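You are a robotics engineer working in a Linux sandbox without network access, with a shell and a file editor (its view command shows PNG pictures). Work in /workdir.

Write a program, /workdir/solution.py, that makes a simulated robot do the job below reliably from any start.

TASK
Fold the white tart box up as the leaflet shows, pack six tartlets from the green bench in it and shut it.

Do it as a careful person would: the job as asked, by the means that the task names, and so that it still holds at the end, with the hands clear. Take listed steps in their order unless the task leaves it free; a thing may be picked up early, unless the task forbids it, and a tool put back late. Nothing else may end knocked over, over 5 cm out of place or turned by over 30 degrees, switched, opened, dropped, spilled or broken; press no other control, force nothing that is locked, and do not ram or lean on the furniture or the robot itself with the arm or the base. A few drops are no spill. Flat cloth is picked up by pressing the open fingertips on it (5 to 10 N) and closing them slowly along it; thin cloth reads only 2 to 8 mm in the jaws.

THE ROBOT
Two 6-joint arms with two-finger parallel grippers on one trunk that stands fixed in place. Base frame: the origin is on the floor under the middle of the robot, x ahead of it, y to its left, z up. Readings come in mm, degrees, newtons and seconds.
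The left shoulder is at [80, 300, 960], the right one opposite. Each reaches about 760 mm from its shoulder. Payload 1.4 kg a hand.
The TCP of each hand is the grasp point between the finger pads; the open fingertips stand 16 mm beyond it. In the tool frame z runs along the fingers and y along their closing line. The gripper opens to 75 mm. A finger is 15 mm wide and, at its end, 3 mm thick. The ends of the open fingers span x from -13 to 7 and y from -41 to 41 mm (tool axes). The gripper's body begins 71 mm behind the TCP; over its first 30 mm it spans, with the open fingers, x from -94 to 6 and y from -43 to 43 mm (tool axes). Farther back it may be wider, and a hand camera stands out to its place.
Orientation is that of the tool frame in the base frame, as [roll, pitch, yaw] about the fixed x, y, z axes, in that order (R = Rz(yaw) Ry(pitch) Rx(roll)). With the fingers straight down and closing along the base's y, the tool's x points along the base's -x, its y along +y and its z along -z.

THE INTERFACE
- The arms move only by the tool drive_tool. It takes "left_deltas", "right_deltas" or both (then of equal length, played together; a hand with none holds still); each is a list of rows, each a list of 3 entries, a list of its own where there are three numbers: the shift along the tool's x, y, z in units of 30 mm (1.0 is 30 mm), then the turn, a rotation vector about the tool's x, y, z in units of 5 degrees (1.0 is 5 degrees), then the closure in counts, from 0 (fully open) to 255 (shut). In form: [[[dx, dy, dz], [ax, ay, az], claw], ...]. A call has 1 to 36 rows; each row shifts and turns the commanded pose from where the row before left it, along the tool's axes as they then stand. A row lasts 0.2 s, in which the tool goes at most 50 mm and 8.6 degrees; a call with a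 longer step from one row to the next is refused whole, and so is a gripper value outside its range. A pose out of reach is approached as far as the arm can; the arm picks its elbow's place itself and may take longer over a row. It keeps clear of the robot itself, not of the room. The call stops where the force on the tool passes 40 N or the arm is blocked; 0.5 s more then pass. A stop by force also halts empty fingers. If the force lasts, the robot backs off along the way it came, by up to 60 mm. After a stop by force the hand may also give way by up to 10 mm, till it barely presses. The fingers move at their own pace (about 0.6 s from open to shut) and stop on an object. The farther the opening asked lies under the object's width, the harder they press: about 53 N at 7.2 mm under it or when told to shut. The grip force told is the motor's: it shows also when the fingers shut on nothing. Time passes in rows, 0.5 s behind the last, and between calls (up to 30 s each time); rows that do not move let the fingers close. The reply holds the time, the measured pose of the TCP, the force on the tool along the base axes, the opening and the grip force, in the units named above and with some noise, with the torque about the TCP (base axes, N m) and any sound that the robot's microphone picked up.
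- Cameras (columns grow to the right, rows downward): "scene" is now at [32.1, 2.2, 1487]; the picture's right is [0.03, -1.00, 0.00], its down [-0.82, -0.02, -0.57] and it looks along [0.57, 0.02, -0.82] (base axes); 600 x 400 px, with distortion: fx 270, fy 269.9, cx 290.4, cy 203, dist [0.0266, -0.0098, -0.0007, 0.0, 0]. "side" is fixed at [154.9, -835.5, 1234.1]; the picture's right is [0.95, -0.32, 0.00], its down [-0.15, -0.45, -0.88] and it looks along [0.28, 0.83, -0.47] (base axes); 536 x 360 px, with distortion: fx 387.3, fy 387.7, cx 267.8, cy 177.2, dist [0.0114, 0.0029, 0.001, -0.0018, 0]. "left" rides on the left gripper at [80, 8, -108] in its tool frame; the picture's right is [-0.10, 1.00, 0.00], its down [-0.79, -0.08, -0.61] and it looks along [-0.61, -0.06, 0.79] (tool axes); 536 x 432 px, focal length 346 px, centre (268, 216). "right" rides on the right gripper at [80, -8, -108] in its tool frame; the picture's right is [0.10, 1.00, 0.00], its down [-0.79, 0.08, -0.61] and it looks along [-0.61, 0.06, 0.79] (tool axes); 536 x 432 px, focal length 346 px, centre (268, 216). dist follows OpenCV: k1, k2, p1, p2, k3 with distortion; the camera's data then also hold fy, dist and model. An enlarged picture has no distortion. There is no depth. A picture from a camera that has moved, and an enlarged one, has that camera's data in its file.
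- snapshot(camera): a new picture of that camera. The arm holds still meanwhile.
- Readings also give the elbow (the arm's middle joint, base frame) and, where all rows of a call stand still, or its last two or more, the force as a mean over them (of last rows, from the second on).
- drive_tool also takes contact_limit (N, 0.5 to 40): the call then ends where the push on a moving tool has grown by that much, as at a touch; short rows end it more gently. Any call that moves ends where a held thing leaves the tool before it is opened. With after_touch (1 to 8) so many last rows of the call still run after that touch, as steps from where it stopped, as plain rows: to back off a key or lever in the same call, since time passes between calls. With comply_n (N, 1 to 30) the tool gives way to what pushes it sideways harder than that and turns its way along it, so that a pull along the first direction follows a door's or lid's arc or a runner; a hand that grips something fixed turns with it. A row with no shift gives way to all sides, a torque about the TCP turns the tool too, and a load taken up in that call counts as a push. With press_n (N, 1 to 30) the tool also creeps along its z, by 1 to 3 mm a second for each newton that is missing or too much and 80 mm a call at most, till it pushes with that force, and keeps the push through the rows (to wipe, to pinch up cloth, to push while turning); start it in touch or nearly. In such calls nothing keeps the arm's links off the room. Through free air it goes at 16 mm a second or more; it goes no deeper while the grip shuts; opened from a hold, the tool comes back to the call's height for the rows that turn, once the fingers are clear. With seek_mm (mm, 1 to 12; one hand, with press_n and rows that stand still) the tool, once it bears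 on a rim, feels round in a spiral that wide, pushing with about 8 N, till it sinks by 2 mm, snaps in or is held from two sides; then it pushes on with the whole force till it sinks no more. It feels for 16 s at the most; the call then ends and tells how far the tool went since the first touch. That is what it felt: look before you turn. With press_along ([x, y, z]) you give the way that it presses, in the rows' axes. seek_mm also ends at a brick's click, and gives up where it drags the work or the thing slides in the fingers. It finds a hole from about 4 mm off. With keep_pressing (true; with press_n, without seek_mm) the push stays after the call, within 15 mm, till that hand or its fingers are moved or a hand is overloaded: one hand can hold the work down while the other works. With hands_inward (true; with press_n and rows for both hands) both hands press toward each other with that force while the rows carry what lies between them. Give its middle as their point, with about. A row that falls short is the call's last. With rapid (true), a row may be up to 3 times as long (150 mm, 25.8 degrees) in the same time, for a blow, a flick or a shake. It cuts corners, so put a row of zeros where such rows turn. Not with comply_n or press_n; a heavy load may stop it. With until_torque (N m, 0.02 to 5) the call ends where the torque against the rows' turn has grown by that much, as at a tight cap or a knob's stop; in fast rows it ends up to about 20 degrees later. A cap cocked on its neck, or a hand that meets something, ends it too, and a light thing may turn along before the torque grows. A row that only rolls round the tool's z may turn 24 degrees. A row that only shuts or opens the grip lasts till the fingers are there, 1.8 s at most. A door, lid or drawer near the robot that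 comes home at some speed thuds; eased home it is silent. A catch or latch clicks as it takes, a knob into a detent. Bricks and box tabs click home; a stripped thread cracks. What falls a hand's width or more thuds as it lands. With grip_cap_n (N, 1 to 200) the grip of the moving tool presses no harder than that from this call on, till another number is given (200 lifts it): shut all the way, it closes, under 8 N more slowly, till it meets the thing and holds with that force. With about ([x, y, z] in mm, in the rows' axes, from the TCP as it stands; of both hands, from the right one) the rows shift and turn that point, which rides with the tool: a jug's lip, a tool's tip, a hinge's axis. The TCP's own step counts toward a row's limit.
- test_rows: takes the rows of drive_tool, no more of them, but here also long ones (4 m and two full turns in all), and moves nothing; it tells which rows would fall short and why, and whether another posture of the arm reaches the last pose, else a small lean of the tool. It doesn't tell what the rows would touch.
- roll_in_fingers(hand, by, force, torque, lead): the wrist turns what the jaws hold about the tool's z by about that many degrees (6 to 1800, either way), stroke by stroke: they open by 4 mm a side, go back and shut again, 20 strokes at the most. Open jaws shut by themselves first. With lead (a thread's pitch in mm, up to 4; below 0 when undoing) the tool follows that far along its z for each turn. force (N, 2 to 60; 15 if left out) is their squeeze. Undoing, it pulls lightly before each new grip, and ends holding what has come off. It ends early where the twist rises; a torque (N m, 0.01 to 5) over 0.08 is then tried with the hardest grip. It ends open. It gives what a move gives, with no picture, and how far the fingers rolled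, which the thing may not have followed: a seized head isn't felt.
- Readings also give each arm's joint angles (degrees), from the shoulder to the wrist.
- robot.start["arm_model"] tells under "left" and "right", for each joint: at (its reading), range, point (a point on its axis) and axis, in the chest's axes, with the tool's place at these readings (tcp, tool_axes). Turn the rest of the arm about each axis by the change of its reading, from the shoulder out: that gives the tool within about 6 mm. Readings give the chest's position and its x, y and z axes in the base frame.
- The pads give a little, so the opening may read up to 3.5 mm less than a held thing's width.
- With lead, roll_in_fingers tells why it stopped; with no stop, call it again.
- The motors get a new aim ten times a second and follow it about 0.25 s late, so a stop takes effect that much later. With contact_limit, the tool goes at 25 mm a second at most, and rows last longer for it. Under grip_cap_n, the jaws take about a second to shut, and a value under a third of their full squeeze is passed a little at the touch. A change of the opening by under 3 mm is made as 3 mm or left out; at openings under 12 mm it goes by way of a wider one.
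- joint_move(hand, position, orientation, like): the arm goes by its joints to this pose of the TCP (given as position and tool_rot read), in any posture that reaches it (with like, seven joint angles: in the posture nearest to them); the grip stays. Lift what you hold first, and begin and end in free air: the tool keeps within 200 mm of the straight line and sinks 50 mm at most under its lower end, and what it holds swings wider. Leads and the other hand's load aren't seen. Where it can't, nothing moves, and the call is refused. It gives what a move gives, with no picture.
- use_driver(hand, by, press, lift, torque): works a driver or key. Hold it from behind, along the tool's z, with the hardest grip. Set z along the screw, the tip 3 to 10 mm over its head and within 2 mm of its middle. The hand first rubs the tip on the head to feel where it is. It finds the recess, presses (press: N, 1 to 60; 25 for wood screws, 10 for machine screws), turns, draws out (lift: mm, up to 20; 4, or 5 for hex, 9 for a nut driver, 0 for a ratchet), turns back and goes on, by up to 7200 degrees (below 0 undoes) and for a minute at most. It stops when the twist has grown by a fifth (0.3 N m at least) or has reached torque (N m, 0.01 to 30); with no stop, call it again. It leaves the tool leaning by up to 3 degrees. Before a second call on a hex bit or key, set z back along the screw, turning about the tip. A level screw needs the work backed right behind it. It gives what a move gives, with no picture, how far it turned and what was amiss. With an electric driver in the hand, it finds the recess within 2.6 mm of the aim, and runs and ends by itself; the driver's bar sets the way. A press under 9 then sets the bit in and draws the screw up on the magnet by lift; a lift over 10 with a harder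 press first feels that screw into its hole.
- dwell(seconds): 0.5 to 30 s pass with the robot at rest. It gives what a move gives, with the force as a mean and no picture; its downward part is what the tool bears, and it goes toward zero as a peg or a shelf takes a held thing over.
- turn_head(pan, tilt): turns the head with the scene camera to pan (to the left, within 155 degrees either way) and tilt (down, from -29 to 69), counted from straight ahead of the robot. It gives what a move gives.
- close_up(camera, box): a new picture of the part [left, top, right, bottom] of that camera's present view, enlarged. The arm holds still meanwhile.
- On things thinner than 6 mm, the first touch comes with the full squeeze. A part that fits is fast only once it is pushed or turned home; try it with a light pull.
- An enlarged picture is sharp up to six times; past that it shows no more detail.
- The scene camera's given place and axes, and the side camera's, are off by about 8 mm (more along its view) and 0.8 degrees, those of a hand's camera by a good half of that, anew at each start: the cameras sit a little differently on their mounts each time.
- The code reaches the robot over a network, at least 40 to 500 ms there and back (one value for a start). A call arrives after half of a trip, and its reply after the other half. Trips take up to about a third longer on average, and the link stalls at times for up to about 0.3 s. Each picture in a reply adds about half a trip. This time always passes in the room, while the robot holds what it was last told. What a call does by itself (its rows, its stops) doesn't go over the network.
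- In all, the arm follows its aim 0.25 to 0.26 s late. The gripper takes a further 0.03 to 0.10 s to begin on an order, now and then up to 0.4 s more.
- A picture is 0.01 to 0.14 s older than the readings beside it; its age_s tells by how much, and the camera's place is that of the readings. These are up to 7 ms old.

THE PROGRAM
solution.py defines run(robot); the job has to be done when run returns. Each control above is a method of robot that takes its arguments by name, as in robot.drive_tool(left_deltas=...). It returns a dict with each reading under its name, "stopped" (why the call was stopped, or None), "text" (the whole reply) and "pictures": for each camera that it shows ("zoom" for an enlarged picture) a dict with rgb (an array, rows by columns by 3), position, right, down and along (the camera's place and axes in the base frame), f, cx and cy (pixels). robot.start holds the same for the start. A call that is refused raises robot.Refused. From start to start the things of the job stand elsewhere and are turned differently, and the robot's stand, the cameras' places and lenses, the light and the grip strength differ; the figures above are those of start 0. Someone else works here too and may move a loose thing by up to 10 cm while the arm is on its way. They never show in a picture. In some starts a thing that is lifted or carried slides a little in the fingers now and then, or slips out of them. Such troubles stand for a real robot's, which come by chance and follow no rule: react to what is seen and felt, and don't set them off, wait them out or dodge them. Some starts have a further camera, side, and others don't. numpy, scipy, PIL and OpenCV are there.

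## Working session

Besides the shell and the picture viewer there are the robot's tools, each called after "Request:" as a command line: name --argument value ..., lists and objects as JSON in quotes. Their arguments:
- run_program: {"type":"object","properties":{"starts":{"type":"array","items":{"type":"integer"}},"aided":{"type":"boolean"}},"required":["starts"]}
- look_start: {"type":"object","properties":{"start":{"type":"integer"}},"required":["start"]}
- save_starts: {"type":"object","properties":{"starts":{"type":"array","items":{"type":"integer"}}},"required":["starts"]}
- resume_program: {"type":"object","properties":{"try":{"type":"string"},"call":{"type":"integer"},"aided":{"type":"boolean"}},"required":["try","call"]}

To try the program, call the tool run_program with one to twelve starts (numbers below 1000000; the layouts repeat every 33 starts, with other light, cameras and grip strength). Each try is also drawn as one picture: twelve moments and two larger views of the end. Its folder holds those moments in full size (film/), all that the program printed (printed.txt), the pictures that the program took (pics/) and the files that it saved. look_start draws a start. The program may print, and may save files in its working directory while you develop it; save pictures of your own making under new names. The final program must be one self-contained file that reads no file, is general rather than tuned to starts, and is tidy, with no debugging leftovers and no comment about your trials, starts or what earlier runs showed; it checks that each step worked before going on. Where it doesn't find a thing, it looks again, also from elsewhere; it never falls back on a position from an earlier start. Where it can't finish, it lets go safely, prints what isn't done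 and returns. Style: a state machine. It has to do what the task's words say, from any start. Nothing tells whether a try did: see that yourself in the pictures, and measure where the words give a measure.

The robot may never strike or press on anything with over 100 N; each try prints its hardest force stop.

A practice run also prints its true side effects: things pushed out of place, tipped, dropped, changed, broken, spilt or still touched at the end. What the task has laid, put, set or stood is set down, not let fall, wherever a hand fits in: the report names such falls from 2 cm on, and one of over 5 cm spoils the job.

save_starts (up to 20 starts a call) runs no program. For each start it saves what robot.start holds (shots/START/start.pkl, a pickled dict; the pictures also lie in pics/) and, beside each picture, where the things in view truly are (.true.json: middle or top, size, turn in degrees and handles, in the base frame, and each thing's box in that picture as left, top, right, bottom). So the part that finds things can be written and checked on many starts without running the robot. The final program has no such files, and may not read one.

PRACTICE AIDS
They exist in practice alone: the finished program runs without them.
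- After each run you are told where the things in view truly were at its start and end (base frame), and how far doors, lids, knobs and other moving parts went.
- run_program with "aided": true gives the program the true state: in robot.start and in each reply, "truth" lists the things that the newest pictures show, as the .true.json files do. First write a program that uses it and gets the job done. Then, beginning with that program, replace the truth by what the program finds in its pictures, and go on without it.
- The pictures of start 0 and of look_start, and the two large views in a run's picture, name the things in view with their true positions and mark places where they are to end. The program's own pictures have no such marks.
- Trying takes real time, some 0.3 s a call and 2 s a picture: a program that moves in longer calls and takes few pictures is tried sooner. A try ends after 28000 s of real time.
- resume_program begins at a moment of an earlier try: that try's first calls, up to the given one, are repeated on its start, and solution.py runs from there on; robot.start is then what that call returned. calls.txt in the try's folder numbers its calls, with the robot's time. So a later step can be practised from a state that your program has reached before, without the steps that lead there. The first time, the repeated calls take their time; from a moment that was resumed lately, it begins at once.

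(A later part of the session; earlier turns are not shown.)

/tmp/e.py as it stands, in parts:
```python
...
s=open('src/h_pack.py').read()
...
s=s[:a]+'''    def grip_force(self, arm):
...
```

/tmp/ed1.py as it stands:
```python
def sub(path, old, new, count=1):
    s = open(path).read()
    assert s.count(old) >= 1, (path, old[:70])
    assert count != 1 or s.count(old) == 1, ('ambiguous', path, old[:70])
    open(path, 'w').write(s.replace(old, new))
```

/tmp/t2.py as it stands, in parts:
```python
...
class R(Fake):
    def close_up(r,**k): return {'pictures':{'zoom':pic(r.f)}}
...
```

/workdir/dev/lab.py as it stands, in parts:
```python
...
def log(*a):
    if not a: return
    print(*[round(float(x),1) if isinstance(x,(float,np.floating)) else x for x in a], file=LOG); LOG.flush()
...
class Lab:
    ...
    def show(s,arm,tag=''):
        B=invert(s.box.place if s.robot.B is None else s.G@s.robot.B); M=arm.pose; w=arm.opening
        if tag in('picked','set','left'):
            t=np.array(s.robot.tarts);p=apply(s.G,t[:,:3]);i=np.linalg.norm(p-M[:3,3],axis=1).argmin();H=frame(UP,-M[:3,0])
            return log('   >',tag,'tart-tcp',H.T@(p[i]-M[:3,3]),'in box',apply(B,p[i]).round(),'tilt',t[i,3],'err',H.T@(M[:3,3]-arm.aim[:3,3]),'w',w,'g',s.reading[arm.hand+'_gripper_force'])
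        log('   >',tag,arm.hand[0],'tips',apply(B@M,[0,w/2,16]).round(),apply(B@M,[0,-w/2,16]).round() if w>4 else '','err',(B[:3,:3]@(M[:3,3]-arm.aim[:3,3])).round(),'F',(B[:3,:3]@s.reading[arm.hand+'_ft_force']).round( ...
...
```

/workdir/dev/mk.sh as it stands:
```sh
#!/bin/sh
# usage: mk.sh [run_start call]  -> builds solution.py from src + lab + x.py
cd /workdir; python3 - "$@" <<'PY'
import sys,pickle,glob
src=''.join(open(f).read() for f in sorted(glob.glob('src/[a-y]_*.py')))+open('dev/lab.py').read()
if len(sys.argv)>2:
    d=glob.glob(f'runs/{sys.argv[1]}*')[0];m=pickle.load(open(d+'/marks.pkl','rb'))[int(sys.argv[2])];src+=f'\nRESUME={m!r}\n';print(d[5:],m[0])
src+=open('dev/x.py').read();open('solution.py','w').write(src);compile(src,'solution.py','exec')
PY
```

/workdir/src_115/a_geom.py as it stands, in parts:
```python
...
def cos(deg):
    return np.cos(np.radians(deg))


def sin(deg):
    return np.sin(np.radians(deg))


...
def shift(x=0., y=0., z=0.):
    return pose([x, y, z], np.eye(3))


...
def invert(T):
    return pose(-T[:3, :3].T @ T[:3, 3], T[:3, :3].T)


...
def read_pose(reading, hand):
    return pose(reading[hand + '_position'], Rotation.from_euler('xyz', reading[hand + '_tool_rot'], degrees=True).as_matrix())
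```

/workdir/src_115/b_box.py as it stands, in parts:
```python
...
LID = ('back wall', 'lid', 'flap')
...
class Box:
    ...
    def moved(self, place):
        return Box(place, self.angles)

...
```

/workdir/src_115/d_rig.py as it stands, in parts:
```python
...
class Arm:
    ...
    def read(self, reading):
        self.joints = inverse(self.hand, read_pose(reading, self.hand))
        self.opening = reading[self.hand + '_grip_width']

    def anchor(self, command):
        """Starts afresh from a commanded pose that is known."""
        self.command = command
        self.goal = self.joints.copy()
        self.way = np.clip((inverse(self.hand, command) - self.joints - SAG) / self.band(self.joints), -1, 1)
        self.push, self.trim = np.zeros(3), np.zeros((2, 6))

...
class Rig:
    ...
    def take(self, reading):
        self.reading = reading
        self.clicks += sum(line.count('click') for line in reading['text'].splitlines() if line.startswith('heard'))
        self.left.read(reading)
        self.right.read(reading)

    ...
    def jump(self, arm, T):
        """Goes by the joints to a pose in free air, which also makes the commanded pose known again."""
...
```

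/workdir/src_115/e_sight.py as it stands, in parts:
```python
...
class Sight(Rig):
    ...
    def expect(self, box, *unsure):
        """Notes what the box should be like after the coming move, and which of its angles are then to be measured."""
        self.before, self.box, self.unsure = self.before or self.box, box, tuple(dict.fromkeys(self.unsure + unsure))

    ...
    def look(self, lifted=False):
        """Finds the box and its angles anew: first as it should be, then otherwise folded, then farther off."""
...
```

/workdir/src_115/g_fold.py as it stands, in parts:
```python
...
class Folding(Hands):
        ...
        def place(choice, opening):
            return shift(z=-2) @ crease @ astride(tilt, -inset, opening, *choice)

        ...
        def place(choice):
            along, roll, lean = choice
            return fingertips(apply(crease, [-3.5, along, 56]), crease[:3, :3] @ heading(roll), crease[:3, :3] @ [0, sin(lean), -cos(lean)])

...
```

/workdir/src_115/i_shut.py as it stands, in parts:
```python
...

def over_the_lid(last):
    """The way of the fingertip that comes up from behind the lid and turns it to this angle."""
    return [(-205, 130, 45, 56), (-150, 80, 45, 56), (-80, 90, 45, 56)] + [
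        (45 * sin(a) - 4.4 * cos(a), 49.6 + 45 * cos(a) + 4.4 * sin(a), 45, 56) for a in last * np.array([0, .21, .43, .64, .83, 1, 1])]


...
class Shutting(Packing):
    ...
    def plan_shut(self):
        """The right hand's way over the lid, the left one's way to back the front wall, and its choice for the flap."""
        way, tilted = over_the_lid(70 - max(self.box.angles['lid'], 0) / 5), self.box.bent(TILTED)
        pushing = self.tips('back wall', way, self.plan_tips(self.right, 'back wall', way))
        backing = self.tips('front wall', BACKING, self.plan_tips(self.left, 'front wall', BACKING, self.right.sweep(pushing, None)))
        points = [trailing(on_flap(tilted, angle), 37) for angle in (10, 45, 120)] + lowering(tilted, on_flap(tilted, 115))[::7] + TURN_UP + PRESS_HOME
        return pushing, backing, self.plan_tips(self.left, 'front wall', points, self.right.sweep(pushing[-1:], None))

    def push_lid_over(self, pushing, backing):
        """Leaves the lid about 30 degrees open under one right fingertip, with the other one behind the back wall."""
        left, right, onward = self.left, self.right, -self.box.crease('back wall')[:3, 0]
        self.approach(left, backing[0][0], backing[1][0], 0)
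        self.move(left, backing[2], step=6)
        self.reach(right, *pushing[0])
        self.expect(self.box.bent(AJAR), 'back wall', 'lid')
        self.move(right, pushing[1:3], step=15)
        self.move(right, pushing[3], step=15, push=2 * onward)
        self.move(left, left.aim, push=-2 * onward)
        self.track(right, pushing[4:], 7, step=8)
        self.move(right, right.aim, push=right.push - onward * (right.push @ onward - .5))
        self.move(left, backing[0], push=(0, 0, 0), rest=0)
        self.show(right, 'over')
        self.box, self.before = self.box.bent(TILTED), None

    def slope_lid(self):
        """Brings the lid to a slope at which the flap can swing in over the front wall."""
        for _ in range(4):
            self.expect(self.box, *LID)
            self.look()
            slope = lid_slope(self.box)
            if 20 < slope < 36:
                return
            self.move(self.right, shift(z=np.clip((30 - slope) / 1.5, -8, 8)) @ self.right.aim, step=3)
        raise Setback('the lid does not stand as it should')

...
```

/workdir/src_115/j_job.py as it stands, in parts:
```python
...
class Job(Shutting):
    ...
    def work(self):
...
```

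View /workdir/m.png

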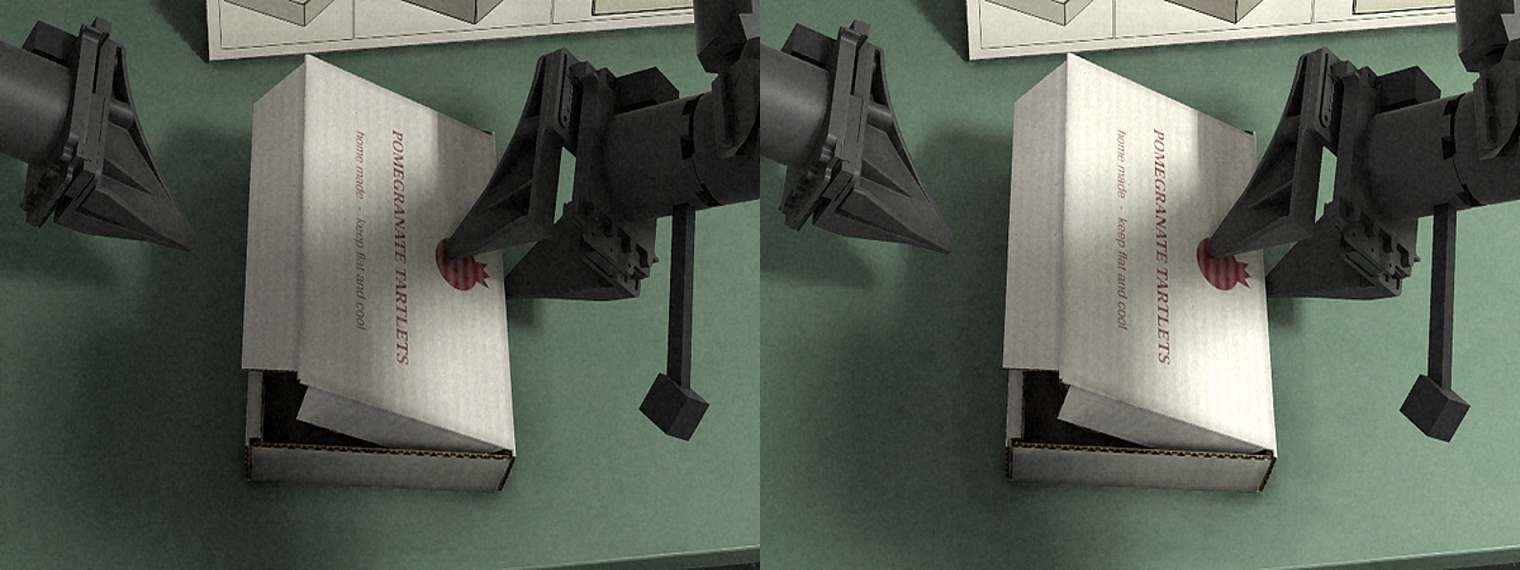

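```bash
cd /workdir; cat > dev/x.py <<'E'
class X(Lab,Job):
    n=0;OFF=15
    def tuck_flap(s,choice):
        s.n+=1
        if s.n==1: s.box=s.box.moved(s.box.place@shift(y=-s.OFF))
        super().tuck_flap(choice)
    def track(s,arm,path,most,**o):
        for i,item in enumerate(path):
            super().track(arm,[item],most,**o)
            if len(path)>3 and i%2==0 and s.n!=0: s.look_truth();s.show(arm,'.')
    def look_truth(s): s.robot.close_up(camera='scene',box=[150,120,420,300])
    def main(s):
        s.take(s.robot.start)
        for a in s.left,s.right:
            a.width=a.opening;a.anchor(read_pose(s.reading,a.hand));a.adrift=True;s.jump(a,a.aim)
        s.look()
        if s.robot.B is not None: s.G=s.box.place@invert(s.robot.B)
        s.patience=1
        s.work()
E
sh dev/mk.sh 115_start137 967
```

```text
115_start137 967
```

Request:
resume_program --try "115_start137" --call 967 --aided true

```text
start 137: the program ran to its end; ended at 1826 s after 151 calls; force stops 0; side effects: none; picture: runs/118_start137/film.png
truly, at the start (base frame, mm): white tart box middle [403.0, -221.0, 751.0], turned -167.0 degrees; tartlet middle [299.0, 14.0, 760.0], turned -63.0 degrees; white tart box inside top [404.0, -222.0, 753.0], turned -167.0 degrees; tartlet middle [409.0, 150.0, 760.0], turned 35.0 degrees; tartlet middle [420.0, 21.0, 760.0], turned -13.0 degrees; tartlet middle [513.0, 25.0, 760.0], turned 80.0 degrees; tartlet middle [320.0, 112.0, 760.0], turned -67.0 degrees; tartlet middle [596.0, 35.0, 760.0], turned 140.0 degrees; white tart box right front ear middle [255.0, -146.0, 751.0], turned to -0.0 degrees (shut 90.0, open 0.0); white tart box front wall middle [381.0, -119.0, 751.0], turned to -0.0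 degrees (shut 90.0, open 0.0); white tart box wall top middle [374.0, -92.0, 751.0], turned to -0.0 degrees (shut 90.0, open 0.0); white tart box inner wall middle [369.0, -65.0, 751.0], turned to -0.0 degrees (shut 90.0, open 0.0); white tart box right side middle [278.0, -249.0, 751.0], turned to 0.0 degrees (shut 90.0, open 0.0); white tart box left front ear middle [506.0, -90.0, 751.0], turned to -0.0 degrees (shut 90.0, open 0.0); white tart box right back ear middle [300.0, -349.0, 751.0], turned to 0.0 degrees (shut 90.0, open 0.0); white tart box back wall middle [426.0, -322.0, 751.0], turned to -0.0 degrees (shut 90.0, open 0.0)
truly, at the end (base frame, mm): white tart box middle [402.0, -134.0, 751.0], turned 173.0 degrees; blue cooling block middle [275.0, 695.0, 785.0], turned 0.0 degrees; white tart box back wall middle [392.0, -214.0, 776.0], turned to 87.4 degrees (shut 90.0, open 0.0); forked post middle [320.0, -830.0, 793.0], turned -90.0 degrees; white tart box right lid wing middle [303.0, -126.0, 781.0], turned to 91.1 degrees (shut 90.0, open 0.0); white carrier base middle [70.0, 800.0, 805.0], turned 0.0 degrees; white tart box lid middle [401.0, -141.0, 800.0], turned to 92.9 degrees (shut 90.0, open 0.0); white tart box right side middle [299.0, -121.0, 776.0], turned to 89.5 degrees (shut 90.0, open 0.0); green top plate middle [275.0, 845.0, 760.0], turned 0.0 degrees; apple ring middle [423.0, -805.0, 760.0], turned -90.0 degrees
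truly, parts that move: white tart box right front ear turns from 90 (shut) to 0 (open) degrees: -0 at the start, -0 to 89.6 on the way, 89.6 at the end; white tart box front wall turns from 90 (shut) to 0 (open) degrees: -0 at the start, -0 to 90 on the way, 89.6 at the end; white tart box wall top turns from 90 (shut) to 0 (open) degrees: -0 at the start, -0 to 75.6 on the way, 75.5 at the end; white tart box inner wall turns from 90 (shut) to 0 (open) degrees: -0 at the start, -0 to 103.4 on the way, 103.4 at the end; white tart box right side turns from 90 (shut) to 0 (open) degrees: 0 at the start, 0 to 89.5 on the way, 89.5 at the end; white tart box left front ear turns from 90 (shut) to 0 (open) degrees: -0 at the start, -0 to -0 on the way, -0 at the end; white tart box right back ear turns from 90 (shut) to 0 (open) degrees: 0 at the start, 0 to 92 on the way, 89.4 at the end; white tart box back wall turns from 90 (shut) to 0 (open) degrees: -0 at the start, -0 to 90.6 on the way, 87.4 at the end
Setback in shutting the box: the flap did not go in behind the front wall
The box is folded, packed and shut.
```

```bash
cd /workdir; cat > dev/l.sh <<'E'
sed 's/  */ /g; s/\[ /[/g; s/\.\([] ]\)/\1/g; s/ tips//; s/ t0//; s/ g [0-9]*//' runs/$1*/log.txt | grep -v "^ conf" | cut -c1-${W:-150}
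E
sh dev/l.sh 118_start137
```

```text
 look970 0.38 [402 -130] 172 e [0 -4 -0] fw=89(0) wt=82(0) iw=96(0) ns=89(0) nfe=90(0) fs=91(0) ffe=90(0) fbe=89(0)
shut (0, 12, 1)
 > over r [-2 41 70] [-2 80 31] err [-3 0 -0] F [-2 2 6] w 54.7 box[403 -124] y172 l=62 bw=90
 look991 0.33 [404 -129] 172 e [0 -0 -0] bw=88(90) l=67(62) f=64(68) ffe=90(0)
@991 lid t=1673/42
 >  l [-1 -93 99] [-1 -66 125] err [-0 -1 -2] F [-2 -1 2] w 36.9 box[402 -124] y172 
 >  l [-1 -87 100] [-1 -61 126] err [1 -0 5] F [2 -2 3] w 36.9 box[402 -124] y172 
 >  l [1 -81 91] [1 -55 117] err [2 -0 1] F [9 -5 2] w 36.9 box[402 -124] y172 
 >  l [-2 -75 88] [-2 -49 114] err [-0 -1 0] F [8 -5 2] w 37.2 box[402 -124] y172 
 > under l [-2 -72 86] [-2 -45 112] err [-0 -1 -1] F [8 -7 3] w 37.2 box[402 -124] y172 
 >  l [-3 -70 86] [-3 -49 107] err [-1 1 4] F [-1 -0 4] w 30.0 box[402 -124] y172 
 >  l [-3 -70 77] [-2 -49 99] err [-1 3 4] F [-0 -1 5] w 30.0 box[402 -124] y172 
 >  l [-0 -70 68] [0 -49 89] err [1 4 4] F [-0 -0 4] w 30.0 box[402 -124] y172 
 >  l [-0 -70 66] [0 -49 88] err [1 5 12] F [1 -2 10] w 30.8 box[402 -125] y172 
 > tuck l [-1 -72 64] [-0 -50 86] err [1 4 10] F [2 -3 14] w 30.8 box[402 -125] y172 
SETBACK the flap did not go in behind the front wall ['shut:2186', 'tuck_flap:2410', 'tuck_flap:2148'] box[402 -125] y172 f=88 l=78 bw=86
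 look1037 0.33 [402 -129] 172 e [-0 -0 -0] bw=53(51) l=43(46) f=76(68) ffe=90(0)
shut (0, 12, 1)
 >  r [1 73 97] [1 112 57] err [1 -0 1] F [-6 4 -2] w 55.9 box[402 -125] y172 l=52 bw=66
 >  r [-0 54 90] [1 93 51] err [0 -0 2] F [0 4 6] w 55.9 box[402 -125] y172 l=58 bw=74
 >  r [-1 40 88] [1 78 48] err [-1 -2 11] F [3 8 16] w 55.5 box[403 -125] y172 l=50 bw=91
 > over r [-1 41 88] [-0 79 47] err [-2 -1 11] F [3 4 16] w 55.1 box[403 -125] y172 l=50 bw=91
 look1065 0.33 [404 -129] 172 e [0 -0 0] bw=90(91) l=51(50) f=69(68) ffe=90(0)
 look1068 0.17 [405 -123] 172 e [2 5 0] bw=79(85) l=56(74) f=78(68) ffe=90(0)
 look1069 0.35 [404 -129] 172 e [1 -1 0] bw=84(85) l=77(74) f=65(68) ffe=90(0)
 look1072 0.34 [404 -129] 172 e [1 -0 0] bw=83(84) l=73(70) f=65(68) ffe=90(0)
@1072 lid t=1762/193
 >  l [-2 -74 98] [-2 -48 124] err [-1 -1 1] F [-1 -1 3] w 36.9 box[403 -124] y172 
 >  l [-2 -71 91] [-2 -45 117] err [-1 -3 0] F [2 -4 4] w 36.9 box[403 -124] y172 
 >  l [-2 -66 84] [-2 -40 110] err [-0 -3 -2] F [8 -7 2] w 37.2 box[403 -125] y173 
 >  l [-1 -58 81] [-0 -31 107] err [1 -1 -2] F [9 -8 2] w 37.2 box[403 -125] y173 
 > under l [-2 -55 81] [-2 -28 107] err [-0 -2 -2] F [8 -8 2] w 37.2 box[403 -125] y173 
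 >  l [-2 -53 81] [-2 -32 103] err [-0 1 2] F [-2 -1 4] w 30.4 box[403 -126] y173 
 >  l [-2 -59 74] [-2 -38 96] err [-1 4 4] F [1 -0 5] w 30.0 box[402 -133] y172 
 >  l [-2 -64 65] [-2 -42 87] err [-1 1 3] F [-1 1 5] w 30.4 box[402 -134] y172 
 >  l [-3 -68 51] [-2 -46 73] err [-1 -2 -3] F [-1 -0 5] w 30.4 box[402 -134] y173 
 > tuck l [-3 -68 51] [-2 -46 73] err [-1 -2 -3] F [-1 -0 5] w 30.4 box[402 -134] y173 
 > turned l [-3 -72 55] [-3 -48 72] err [-2 2 -2] F [9 -4 2] w 29.6 box[402 -135] y173 
 > turned l [-5 -72 57] [-4 -45 71] err [-3 3 1] F [9 -5 1] w 29.6 box[402 -135] y173 
 > turned l [-5 -82 61] [-5 -47 69] err [-3 5 3] F [10 -8 1] w 35.7 box[402 -135] y173 
 > near l [-1 -105 55] [-0 -61 57] err [1 -4 -2] F [-9 7 2] w 43.7 box[402 -134] y173 
 > pressed l [-0 -105 51] [0 -62 53] err [2 -4 -2] F [1 -0 4] w 43.7 box[402 -134] y173 
 look1117 0.38 [402 -139] 172 e [-0 -0 -1] bw=86(87) l=96(93) f=68(87) ffe=90(0)
@1118 shutting the box t=1822/296
```

```bash
cd /workdir; python3 - <<'E'
exec(open('/tmp/ed1.py').read())
sub('src/i_shut.py','''def over_the_lid(last):
    """The way of the fingertip that comes up from behind the lid and turns it to this angle."""
    return [(-205, 130, 45, 56), (-150, 80, 45, 56), (-80, 90, 45, 56)] + [
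        (45 * sin(a) - 4.4 * cos(a), 49.6 + 45 * cos(a) + 4.4 * sin(a), 45, 56) for a in last * np.array([0, .21, .43, .64, .83, 1, 1])]
''','''def over_the_lid(lid):
    """The way of the fingertip that comes up from behind a lid that rests at this angle, and turns it over.
    The other fingertip would land on the hinge of a lid that is already creased, so it is then kept back till the end."""
    angles, width = (70 - max(lid, 0) / 5) * np.array([0, .21, .43, .64, .83, 1]), 56 if lid < 20 else 69
    arc = [(45 * sin(a) - 4.4 * cos(a), 49.6 + 45 * cos(a) + 4.4 * sin(a)) for a in angles]
    return [(*tip, 45, width) for tip in [(-205, 130), (-150, 80), (-80, 90), *arc]] + [(*arc[-1], 45, 56)]
''')
sub('src/i_shut.py',"over_the_lid(70 - max(self.box.angles['lid'], 0) / 5)","over_the_lid(self.box.angles['lid'])")
sub('src/i_shut.py',"self.track(right, pushing[4:], 7, step=8)","self.track(right, pushing[4:], 7, step=8, yielding=True)")
sub('src/i_shut.py','''        for _ in range(4):
            self.expect(self.box, *LID)''','''        for _ in range(7):
            self.expect(self.box, *LID)''')
sub('src/i_shut.py',"@ self.right.aim, step=3)","@ self.right.aim, step=3, yielding=True)")
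E
cat > dev/x.py <<'E'
class X(Lab,Job):
    n=0
    def tuck_flap(s,choice):
        s.n+=1
        if s.n<=2: s.box=s.box.moved(s.box.place@shift(y=-15-3*s.n))
        super().tuck_flap(choice)
    def track(s,arm,path,most,**o):
        for i,item in enumerate(path):
            super().track(arm,[item],most,**o)
            if arm is s.right and i>=3 and s.n!=0: s.look_truth();s.show(arm,'.')
    def look_truth(s): s.robot.close_up(camera='scene',box=[150,120,420,300])
    def main(s):
        s.take(s.robot.start)
        for a in s.left,s.right:
            a.width=a.opening;a.anchor(read_pose(s.reading,a.hand));a.adrift=True;s.jump(a,a.aim)
        s.look()
        if s.robot.B is not None: s.G=s.box.place@invert(s.robot.B)
        s.patience=3
        s.work()
E
sh dev/mk.sh 115_start137 967
```

```text
115_start137 967
```

Request:
resume_program --try "115_start137" --call 967 --aided true

```text
start 137: the program ran to its end; ended at 2494 s after 622 calls; force stops 0; side effects: none; picture: runs/119_start137/film.png
truly, at the start (base frame, mm): white tart box middle [403.0, -221.0, 751.0], turned -167.0 degrees; tartlet middle [299.0, 14.0, 760.0], turned -63.0 degrees; white tart box inside top [404.0, -222.0, 753.0], turned -167.0 degrees; tartlet middle [409.0, 150.0, 760.0], turned 35.0 degrees; tartlet middle [420.0, 21.0, 760.0], turned -13.0 degrees; tartlet middle [513.0, 25.0, 760.0], turned 80.0 degrees; tartlet middle [320.0, 112.0, 760.0], turned -67.0 degrees; tartlet middle [596.0, 35.0, 760.0], turned 140.0 degrees; white tart box right front ear middle [255.0, -146.0, 751.0], turned to -0.0 degrees (shut 90.0, open 0.0); white tart box front wall middle [381.0, -119.0, 751.0], turned to -0.0 degrees (shut 90.0,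 open 0.0); white tart box wall top middle [374.0, -92.0, 751.0], turned to -0.0 degrees (shut 90.0, open 0.0); white tart box inner wall middle [369.0, -65.0, 751.0], turned to -0.0 degrees (shut 90.0, open 0.0); white tart box right side middle [278.0, -249.0, 751.0], turned to 0.0 degrees (shut 90.0, open 0.0); white tart box left front ear middle [506.0, -90.0, 751.0], turned to -0.0 degrees (shut 90.0, open 0.0); white tart box right back ear middle [300.0, -349.0, 751.0], turned to 0.0 degrees (shut 90.0, open 0.0); white tart box back wall middle [426.0, -322.0, 751.0], turned to -0.0 degrees (shut 90.0, open 0.0)
truly, at the end (base frame, mm): white tart box middle [408.0, -131.0, 751.0], turned 177.0 degrees; tartlet middle [405.0, -104.0, 763.0], turned 179.0 degrees; white tart box inside top [407.0, -133.0, 753.0], turned 177.0 degrees; tartlet middle [466.0, -103.0, 763.0], turned 126.0 degrees; tartlet middle [406.0, -169.0, 763.0], turned -107.0 degrees; tartlet middle [337.0, -148.0, 763.0], turned -119.0 degrees; tartlet middle [468.0, -155.0, 763.0], turned -34.0 degrees; tartlet middle [341.0, -97.0, 763.0], turned -40.0 degrees; blue cooling block middle [275.0, 695.0, 785.0], turned 0.0 degrees; white tart box right lid wing middle [305.0, -198.0, 859.0], turned to 89.4 degrees (shut 90.0, open 0.0); white tart box lid middle [403.0, -222.0, 861.0], turned to 54.4 degrees (shut 90.0, open 0.0); white tart box lid flap middle [405.0, -188.0, 946.0], turned to 30.4 degrees (shut 90.0, open 0.0); white tart box right back ear middle [328.0, -204.0, 776.0], turned to 89.2 degrees (shut 90.0, open 0.0); white tart box back wall middle [403.0, -226.0, 771.0], turned to 50.9 degrees (shut 90.0, open 0.0); forked post middle [320.0, -830.0, 793.0], turned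 -90.0 degrees; white tart box left lid wing middle [504.0, -207.0, 859.0], turned to 89.8 degrees (shut 90.0, open 0.0)
truly, parts that move: white tart box right front ear turns from 90 (shut) to 0 (open) degrees: -0 at the start, -0 to 90 on the way, 90 at the end; white tart box front wall turns from 90 (shut) to 0 (open) degrees: -0 at the start, -0 to 90.5 on the way, 89.7 at the end; white tart box wall top turns from 90 (shut) to 0 (open) degrees: -0 at the start, -0 to 75.6 on the way, 74.6 at the end; white tart box inner wall turns from 90 (shut) to 0 (open) degrees: -0 at the start, -0 to 104.2 on the way, 104.2 at the end; white tart box right side turns from 90 (shut) to 0 (open) degrees: 0 at the start, 0 to 91.6 on the way, 89.6 at the end; white tart box left front ear turns from 90 (shut) to 0 (open) degrees: -0 at the start, -0 to -0 on the way, -0 at the end; white tart box right back ear turns from 90 (shut) to 0 (open) degrees: 0 at the start, 0 to 125.8 on the way, 89.2 at the end; white tart box back wall turns from 90 (shut) to 0 (open) degrees: -0 at the start, -0 to 90.6 on the way, 50.9 at the end
Setback in shutting the box: the flap did not go in behind the front wall
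Setback in shutting the box: the lid does not stand as it should
Not done: shutting the box
```

```bash
cd /workdir; sh dev/l.sh 119_start137 | grep -v "turned"
```

```text
 look970 0.38 [402 -130] 172 e [0 -4 -0] fw=89(0) wt=82(0) iw=96(0) ns=89(0) nfe=90(0) fs=91(0) ffe=90(0) fbe=89(0)
shut (0, 12, 1)
 > over r [-3 41 69] [-3 80 31] err [-3 1 -1] F [-1 3 6] w 54.7 box[403 -124] y172 l=62 bw=90
 look992 0.32 [404 -128] 172 e [0 1 -0] bw=88(90) l=67(62) f=65(68) ffe=90(0)
@992 lid t=1674/44
 > under l [1 -81 86] [1 -55 112] err [1 -7 -1] F [9 -10 2] w 36.9 box[403 -124] y172 
 > tuck l [-1 -85 54] [-1 -64 75] err [-0 -1 -1] F [-1 -5 5] w 29.6 box[402 -130] y172 
 > near l [1 -108 62] [1 -64 66] err [1 7 6] F [1 1 3] w 43.7 box[402 -129] y172 
 > pressed l [0 -109 53] [1 -65 56] err [1 5 20] F [1 2 10] w 43.7 box[402 -129] y172 
 look1047 0.30 [403 -134] 172 e [-0 -0 -0] bw=48(49) l=51(51) f=78(38) ffe=90(0)
shut (0, 12, 1)
 >  r [2 63 94] [4 111 44] err [-10 7 9] F [2 13 13] w 68.8 box[414 -122] y174 l=60 bw=66
 >  r [2 62 93] [4 108 42] err [-11 7 14] F [4 15 16] w 68.8 box[416 -119] y174 l=59 bw=68
 >  r [2 52 90] [2 90 49] err [-12 -3 11] F [-5 6 4] w 56.2 box[416 -119] y174 l=56 bw=77
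 > over r [2 53 86] [3 92 46] err [-12 -0 8] F [-4 2 3] w 56.2 box[416 -120] y174 l=56 bw=78
 look1076 0.28 [416 -124] 173 e [-0 0 -0] bw=78(78) l=58(56) f=67(38) nbe=90(123) nw=92(86) ffe=90(0)
 look1079 0.31 [417 -124] 173 e [0 1 -0] bw=80(81) l=60(59) f=44(38) nbe=90(114) nw=93(86) ffe=90(0)
 look1082 0.31 [416 -124] 173 e [-0 0 -0] bw=83(84) l=64(62) f=37(38) nbe=90(107) nw=95(86) ffe=90(0)
@1082 lid t=1787/221
 > under l [-3 -68 104] [-3 -42 130] err [-1 -0 -0] F [9 -4 2] w 36.9 box[415 -121] y174 
 > tuck l [-1 -74 59] [-0 -53 80] err [1 3 4] F [5 -4 9] w 30.0 box[415 -121] y174 
 > near l [-3 -114 60] [-3 -70 62] err [-1 -1 3] F [-7 4 3] w 44.1 box[415 -121] y174 
 > pressed l [-15 -114 53] [-15 -70 56] err [-11 -1 20] F [-4 1 12] w 44.1 box[414 -121] y174 
 look1135 0.26 [414 -126] 173 e [-0 -1 -1] bw=50(50) l=53(53) f=55(32) ffe=90(0) fw=93(89)
 look1136 0.15 [417 -105] 173 e [3 20 -1] bw=42(50) l=55(53) f=40(32) ffe=90(0) fw=94(89)
shut (0, 12, 1)
 >  r [2 63 94] [4 111 44] err [-10 7 9] F [4 10 13] w 69.2 box[425 -114] y176 l=60 bw=65
 >  r [3 62 93] [5 109 42] err [-11 8 14] F [3 14 15] w 69.2 box[427 -112] y176 l=60 bw=66
 >  r [3 49 91] [3 88 50] err [-11 -4 12] F [-4 4 5] w 55.9 box[427 -112] y176 l=57 bw=77
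 > over r [3 52 88] [4 92 48] err [-11 -1 10] F [-2 1 4] w 56.2 box[427 -112] y176 l=59 bw=76
 look1165 0.29 [426 -116] 175 e [-1 0 -1] bw=76(76) l=60(59) f=70(32) ffe=90(0) fw=93(89)
 look1168 0.30 [426 -116] 175 e [-2 0 -1] bw=79(79) l=61(60) f=55(32) ffe=90(0) fbe=89(94) fw=93(89)
 look1171 0.31 [426 -116] 175 e [-1 0 -1] bw=82(82) l=64(62) f=31(32) ffe=90(0) fw=93(89)
@1171 lid t=1913/425
 > under l [1 -43 108] [1 -17 134] err [2 1 1] F [8 -5 0] w 36.9 box[425 -113] y176 
 > tuck l [-0 -52 60] [0 -31 81] err [1 4 6] F [0 0 7] w 29.6 box[425 -113] y176 
 > near l [-0 -95 57] [0 -50 59] err [1 -2 -0] F [-10 9 3] w 44.5 box[425 -113] y176 
 > pressed l [-0 -94 52] [0 -50 54] err [1 -2 19] F [-3 3 12] w 44.1 box[425 -113] y176 
 look1223 0.27 [425 -118] 175 e [-0 -1 -1] bw=51(50) l=52(54) f=51(32) ffe=90(0)
 look1224 0.29 [425 -117] 175 e [-0 -0 -1] bw=51(50) l=53(54) f=33(32) ffe=90(0)
shut (0, 12, 1)
 >  r [4 64 93] [6 112 43] err [-9 7 9] F [3 11 13] w 69.2 box[437 -105] y177 l=60 bw=65
 >  r [4 63 93] [6 110 42] err [-10 9 14] F [2 14 16] w 69.2 box[439 -103] y177 l=59 bw=66
 >  r [4 50 89] [4 88 49] err [-10 -4 11] F [-6 5 4] w 55.9 box[438 -103] y177 l=57 bw=78
 > over r [5 52 84] [5 92 45] err [-9 1 6] F [-2 0 3] w 56.2 box[438 -106] y177 l=59 bw=78
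 look1253 0.31 [438 -110] 176 e [-1 -0 -1] bw=78(78) l=60(59) f=64(32) ffe=90(0)
 look1256 0.31 [438 -110] 176 e [-1 0 -1] bw=81(81) l=62(61) f=31(32) ffe=90(0) fbe=89(94)
 look1259 0.15 [439 -91] 176 e [0 19 -0] bw=60(86) l=88(77) f=10(32) ffe=90(0)
 look1260 0.37 [437 -110] 176 e [-1 -0 -1] bw=85(86) l=79(78) f=27(32) ffe=90(0)
 look1263 0.37 [437 -111] 176 e [-1 -1 -1] bw=86(86) l=79(77) f=27(32) ffe=90(0)
 look1266 0.33 [437 -111] 176 e [-1 -1 -1] bw=84(84) l=72(70) f=28(32) ffe=90(0)
@1266 lid t=2044/659
 > under l [-1 -74 80] [-1 -47 106] err [-1 -5 -3] F [9 -8 2] w 37.2 box[436 -122] y177 
 > tuck l [-2 -74 66] [-1 -54 88] err [-4 3 12] F [1 -3 14] w 29.6 box[438 -128] y176 
SETBACK the flap did not go in behind the front wall ['shut:2188', 'tuck_flap:2412', 'tuck_flap:2150'] box[438 -128] y176 f=74 l=80 bw=86
 look1307 0.30 [437 -139] 176 e [-1 -2 -0] iw=96(104) bw=55(53) l=52(56) f=61(44) ffe=90(0) fw=93(89)
shut (0, 24, 1)
 >  r [32 64 94] [29 110 44] err [-2 2 9] F [1 11 13] w 68.4 box[447 -125] y171 l=60 bw=65
 >  r [33 62 93] [30 108 42] err [-3 3 14] F [2 14 15] w 68.4 box[449 -123] y171 l=60 bw=66
 >  r [32 62 94] [29 99 52] err [-4 2 15] F [-3 13 8] w 55.9 box[450 -123] y170 l=59 bw=67
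 > over r [31 63 91] [26 101 51] err [-6 -1 13] F [-3 5 7] w 55.9 box[451 -119] y170 l=58 bw=68
 look1336 0.23 [448 -138] 170 e [-4 -15 0] wt=83(75) bw=87(68) l=41(58) f=79(44) nbe=90(96) ffe=90(0) fbe=89(100) fw=93(89)
 look1337 0.05 [448 -147] 175 e [-3 -24 5] wt=83(75) bw=90(69) l=55(58) f=73(44) nbe=89(96) ffe=90(0) fbe=89(101) fw=93(89)
 look1338 0.29 [451 -123] 170 e [-0 0 -0] wt=84(75) bw=70(70) l=59(58) f=47(44) nbe=90(96) ffe=90(0) fbe=89(101) fw=93(89)
 look1339 0.23 [448 -138] 170 e [-4 -15 0] bw=89(70) l=41(58) f=75(44) nbe=90(96) ffe=90(0) fbe=89(101) fw=93(89)
 look1340 0.27 [453 -122] 170 e [1 1 0] wt=83(75) bw=71(71) l=58(58) f=64(44) nbe=90(96) ffe=90(0) fbe=89(101) fw=93(89)
 look1341 0.19 [449 -138] 170 e [-3 -15 0] wt=83(75) bw=90(72) l=44(58) f=84(44) ffe=90(0) fbe=89(100) fw=93(89)
 look1344 0.29 [452 -119] 170 e [-0 0 -0] wt=84(75) bw=73(73) l=59(58) f=45(44) ffe=90(0) fbe=89(100) fw=93(89)
 look1347 0.31 [452 -119] 170 e [-1 0 0] wt=84(75) bw=76(76) l=59(58) f=44(44) ffe=90(0) fbe=89(100) fw=93(89)
 look1350 0.30 [452 -119] 170 e [-1 -0 0] wt=84(75) bw=80(80) l=60(60) f=43(44) ffe=90(0) fbe=89(100) fw=93(89)
 look1353 0.30 [452 -120] 170 e [-1 -0 0] wt=84(75) bw=83(82) l=63(62) f=43(44) ffe=90(0) fbe=89(99) fw=93(89)
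@1353 lid t=2166/916
 > under l [1 -43 108] [1 -17 134] err [0 0 1] F [8 -4 1] w 36.9 box[452 -115] y170 
 > tuck l [-3 -54 59] [-2 -33 80] err [-3 1 4] F [1 -0 8] w 29.6 box[452 -116] y170 
 > near l [1 -94 55] [1 -50 57] err [0 -3 -2] F [-6 6 7] w 44.1 box[452 -116] y170 
 > pressed l [1 -94 53] [1 -51 55] err [-0 -3 20] F [-2 5 17] w 43.7 box[452 -116] y170 
 look1404 0.26 [451 -121] 170 e [-1 -1 0] wt=84(75) bw=52(50) l=50(53) f=70(31) ffe=90(0)
 look1405 0.28 [451 -121] 170 e [-1 -0 0] wt=84(75) bw=51(50) l=51(53) f=38(31) ffe=90(0)
shut (0, 24, 1)
 >  r [2 64 94] [3 111 44] err [-9 5 10] F [3 10 12] w 68.8 box[462 -107] y172 l=60 bw=65
 >  r [2 63 93] [3 110 43] err [-10 7 14] F [3 13 14] w 68.8 box[463 -105] y172 l=60 bw=66
 >  r [4 48 89] [5 87 49] err [-7 -5 11] F [1 2 4] w 55.5 box[462 -107] y172 l=58 bw=78
 > over r [3 51 88] [4 90 48] err [-8 -3 10] F [0 2 6] w 55.5 box[462 -107] y172 l=58 bw=77
 look1434 0.28 [461 -111] 171 e [-1 0 -1] wt=84(75) bw=77(77) l=61(58) f=62(31) ffe=90(0)
 look1435 0.22 [461 -118] 171 e [-2 -6 -0] wt=83(75) bw=84(77) l=97(59) f=52(31) ffe=90(0)
 look1438 0.29 [461 -111] 171 e [-1 -0 -1] wt=84(75) bw=79(80) l=61(60) f=31(31) ffe=90(0)
 look1441 0.30 [461 -111] 171 e [-1 -0 -1] wt=84(75) bw=82(82) l=64(63) f=29(31) ffe=90(0)
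@1441 lid t=2295/1131
 > under l [3 -43 107] [3 -17 134] err [3 1 0] F [9 -5 1] w 36.9 box[461 -108] y172 
 > tuck l [1 -53 59] [1 -32 80] err [1 3 4] F [1 -1 9] w 29.6 box[460 -108] y171 
 > near l [2 -97 56] [2 -52 57] err [3 -5 -2] F [-2 4 7] w 44.5 box[460 -107] y172 
 > pressed l [4 -96 53] [4 -52 55] err [3 -5 20] F [0 3 17] w 44.5 box[461 -107] y171 
 look1511 0.27 [460 -113] 171 e [-1 -1 0] wt=85(75) bw=50(50) l=52(53) f=56(32) ffe=90(0)
 look1512 0.27 [459 -112] 171 e [-2 -1 0] wt=84(75) bw=55(50) l=47(53) f=40(32) ffe=90(0) fw=94(90)
shut (0, 24, 1)
 >  r [3 66 94] [6 113 45] err [-8 6 10] F [1 10 12] w 68.8 box[471 -98] y174 l=61 bw=64
 >  r [3 64 93] [6 111 43] err [-10 8 14] F [2 12 14] w 68.8 box[473 -96] y174 l=60 bw=65
 >  r [3 63 94] [5 101 53] err [-10 7 15] F [2 12 6] w 55.9 box[473 -96] y174 l=60 bw=66
 > over r [4 68 90] [5 107 50] err [-9 2 12] F [-1 3 4] w 55.9 box[473 -87] y174 l=58 bw=67
 look1541 0.14 [470 -113] 173 e [-3 -22 -1] bw=94(67) l=44(58) f=87(32) nbe=90(94) ffe=90(0) fbe=89(101)
 look1542 0.21 [469 -111] 173 e [-5 -20 -1] wt=83(75) bw=93(67) l=34(58) f=25(32) nbe=90(94) ffe=90(0) fbe=89(101)
 look1543 0.22 [473 -90] 173 e [-1 -0 -1] wt=84(75) bw=67(68) l=69(58) f=57(32) nbe=90(94) ffe=90(0) fbe=89(101)
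 look1544 0.31 [472 -91] 173 e [-1 -1 -1] wt=84(75) bw=68(68) l=59(58) f=31(32) nbe=90(94) ffe=90(0) fbe=89(100)
 look1547 0.30 [473 -84] 173 e [-1 -0 -1] wt=85(75) bw=69(68) l=59(58) f=30(32) nbe=90(95) ffe=90(0) fbe=89(100)
 look1550 0.29 [473 -83] 173 e [-1 -0 -1] wt=85(75) bw=70(70) l=58(58) f=30(32) nbe=90(96) ffe=90(0) fbe=89(100)
 look1553 0.29 [473 -82] 173 e [-1 -1 -1] wt=85(75) bw=72(71) l=58(58) f=29(32) nbe=90(96) ffe=90(0) fbe=89(101)
 look1556 0.29 [474 -82] 173 e [-1 -2 -0] wt=85(75) bw=74(73) l=58(58) f=30(32) nbe=90(98) ffe=90(0) fbe=89(102) fw=94(90)
 look1559 0.29 [474 -82] 173 e [-1 -1 -1] wt=85(75) bw=77(76) l=58(58) f=30(32) nbe=90(100) ffe=90(0) fbe=89(104) fw=94(90)
 look1562 0.31 [474 -82] 173 e [-1 -1 -0] wt=85(75) bw=80(79) l=59(59) f=29(32) nbe=90(100) ffe=90(0) fbe=89(104) fw=94(90)
SETBACK the lid does not stand as it should ['shut:2186', 'slope_lid:2132'] box[474 -76] y174 f=32 l=61 bw=82
 look1573 0.28 [474 -81] 173 e [-1 -1 -0] wt=86(75) bw=53(51) l=53(54) f=110(30) ffe=90(0) fw=94(90)
bring [400 -140] 176.0
 > pinch l [104 3 33] err [-1 1 2] F [0 -2 5] w 1.9 box[476 -75] y174 
 ~moved [-68 -56] drive_tool ['shut:2180', 'ready:1325', 'carry:1292']
 look1588 0.29 [408 -138] 177 e [-1 -2 0] wt=83(75) f=110(30) ffe=90(0)
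```

```bash
cd /workdir && ls && cat dev/mk.sh && cat dev/final.py && cat dev/x.py && wc -l src/*
```

```text
__pycache__
dev
m.png
m2.png
pics
runs
shots
solution.py
src
src_090
src_095
src_096
src_099
src_109
src_112
src_115
src_hold
src_old
start0
#!/bin/sh
# usage: mk.sh [run_start call]  -> builds solution.py from src + lab + x.py
cd /workdir; python3 - "$@" <<'PY'
import sys,pickle,glob
src=''.join(open(f).read() for f in sorted(glob.glob('src/[a-y]_*.py')))+open('dev/lab.py').read()
if len(sys.argv)>2:
    d=glob.glob(f'runs/{sys.argv[1]}*')[0];m=pickle.load(open(d+'/marks.pkl','rb'))[int(sys.argv[2])];src+=f'\nRESUME={m!r}\n';print(d[5:],m[0])
src+=open('dev/x.py').read();open('solution.py','w').write(src);compile(src,'solution.py','exec')
PY
"builds the final solution.py: src without the development hooks"
import glob,re
src=''.join(open(f).read().rstrip('\n')+'\n\n\n' for f in sorted(glob.glob('/workdir/src/[a-z]_*.py')))
lines=[l for l in src.split('\n') if not re.match(r'\s*(log\(|self\.(show|mark|report|trouble|note)\(|self\.result = )',l)]
out=re.sub(r'\n{4,}','\n\n\n','\n'.join(lines)).rstrip('\n')+'\n'
compile(out,'solution.py','exec');open('/workdir/solution.py','w').write(out);print(len(out.split('\n')),'lines')
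class X(Lab,Job):
    n=0
    def tuck_flap(s,choice):
        s.n+=1
        if s.n<=2: s.box=s.box.moved(s.box.place@shift(y=-15-3*s.n))
        super().tuck_flap(choice)
    def track(s,arm,path,most,**o):
        for i,item in enumerate(path):
            super().track(arm,[item],most,**o)
            if arm is s.right and i>=3 and s.n!=0: s.look_truth();s.show(arm,'.')
    def look_truth(s): s.robot.close_up(camera='scene',box=[150,120,420,300])
    def main(s):
        s.take(s.robot.start)
        for a in s.left,s.right:
            a.width=a.opening;a.anchor(read_pose(s.reading,a.hand));a.adrift=True;s.jump(a,a.aim)
        s.look()
        if s.robot.B is not None: s.G=s.box.place@invert(s.robot.B)
        s.patience=3
        s.work()
   168 src/a_geom.py
   106 src/b_box.py
   212 src/c_eyes.py
   332 src/d_rig.py
   356 src/e_sight.py
   155 src/f_hands.py
   442 src/g_fold.py
   266 src/h_pack.py
   169 src/i_shut.py
   114 src/j_job.py
     2 src/z_run.py
  2322 total
```

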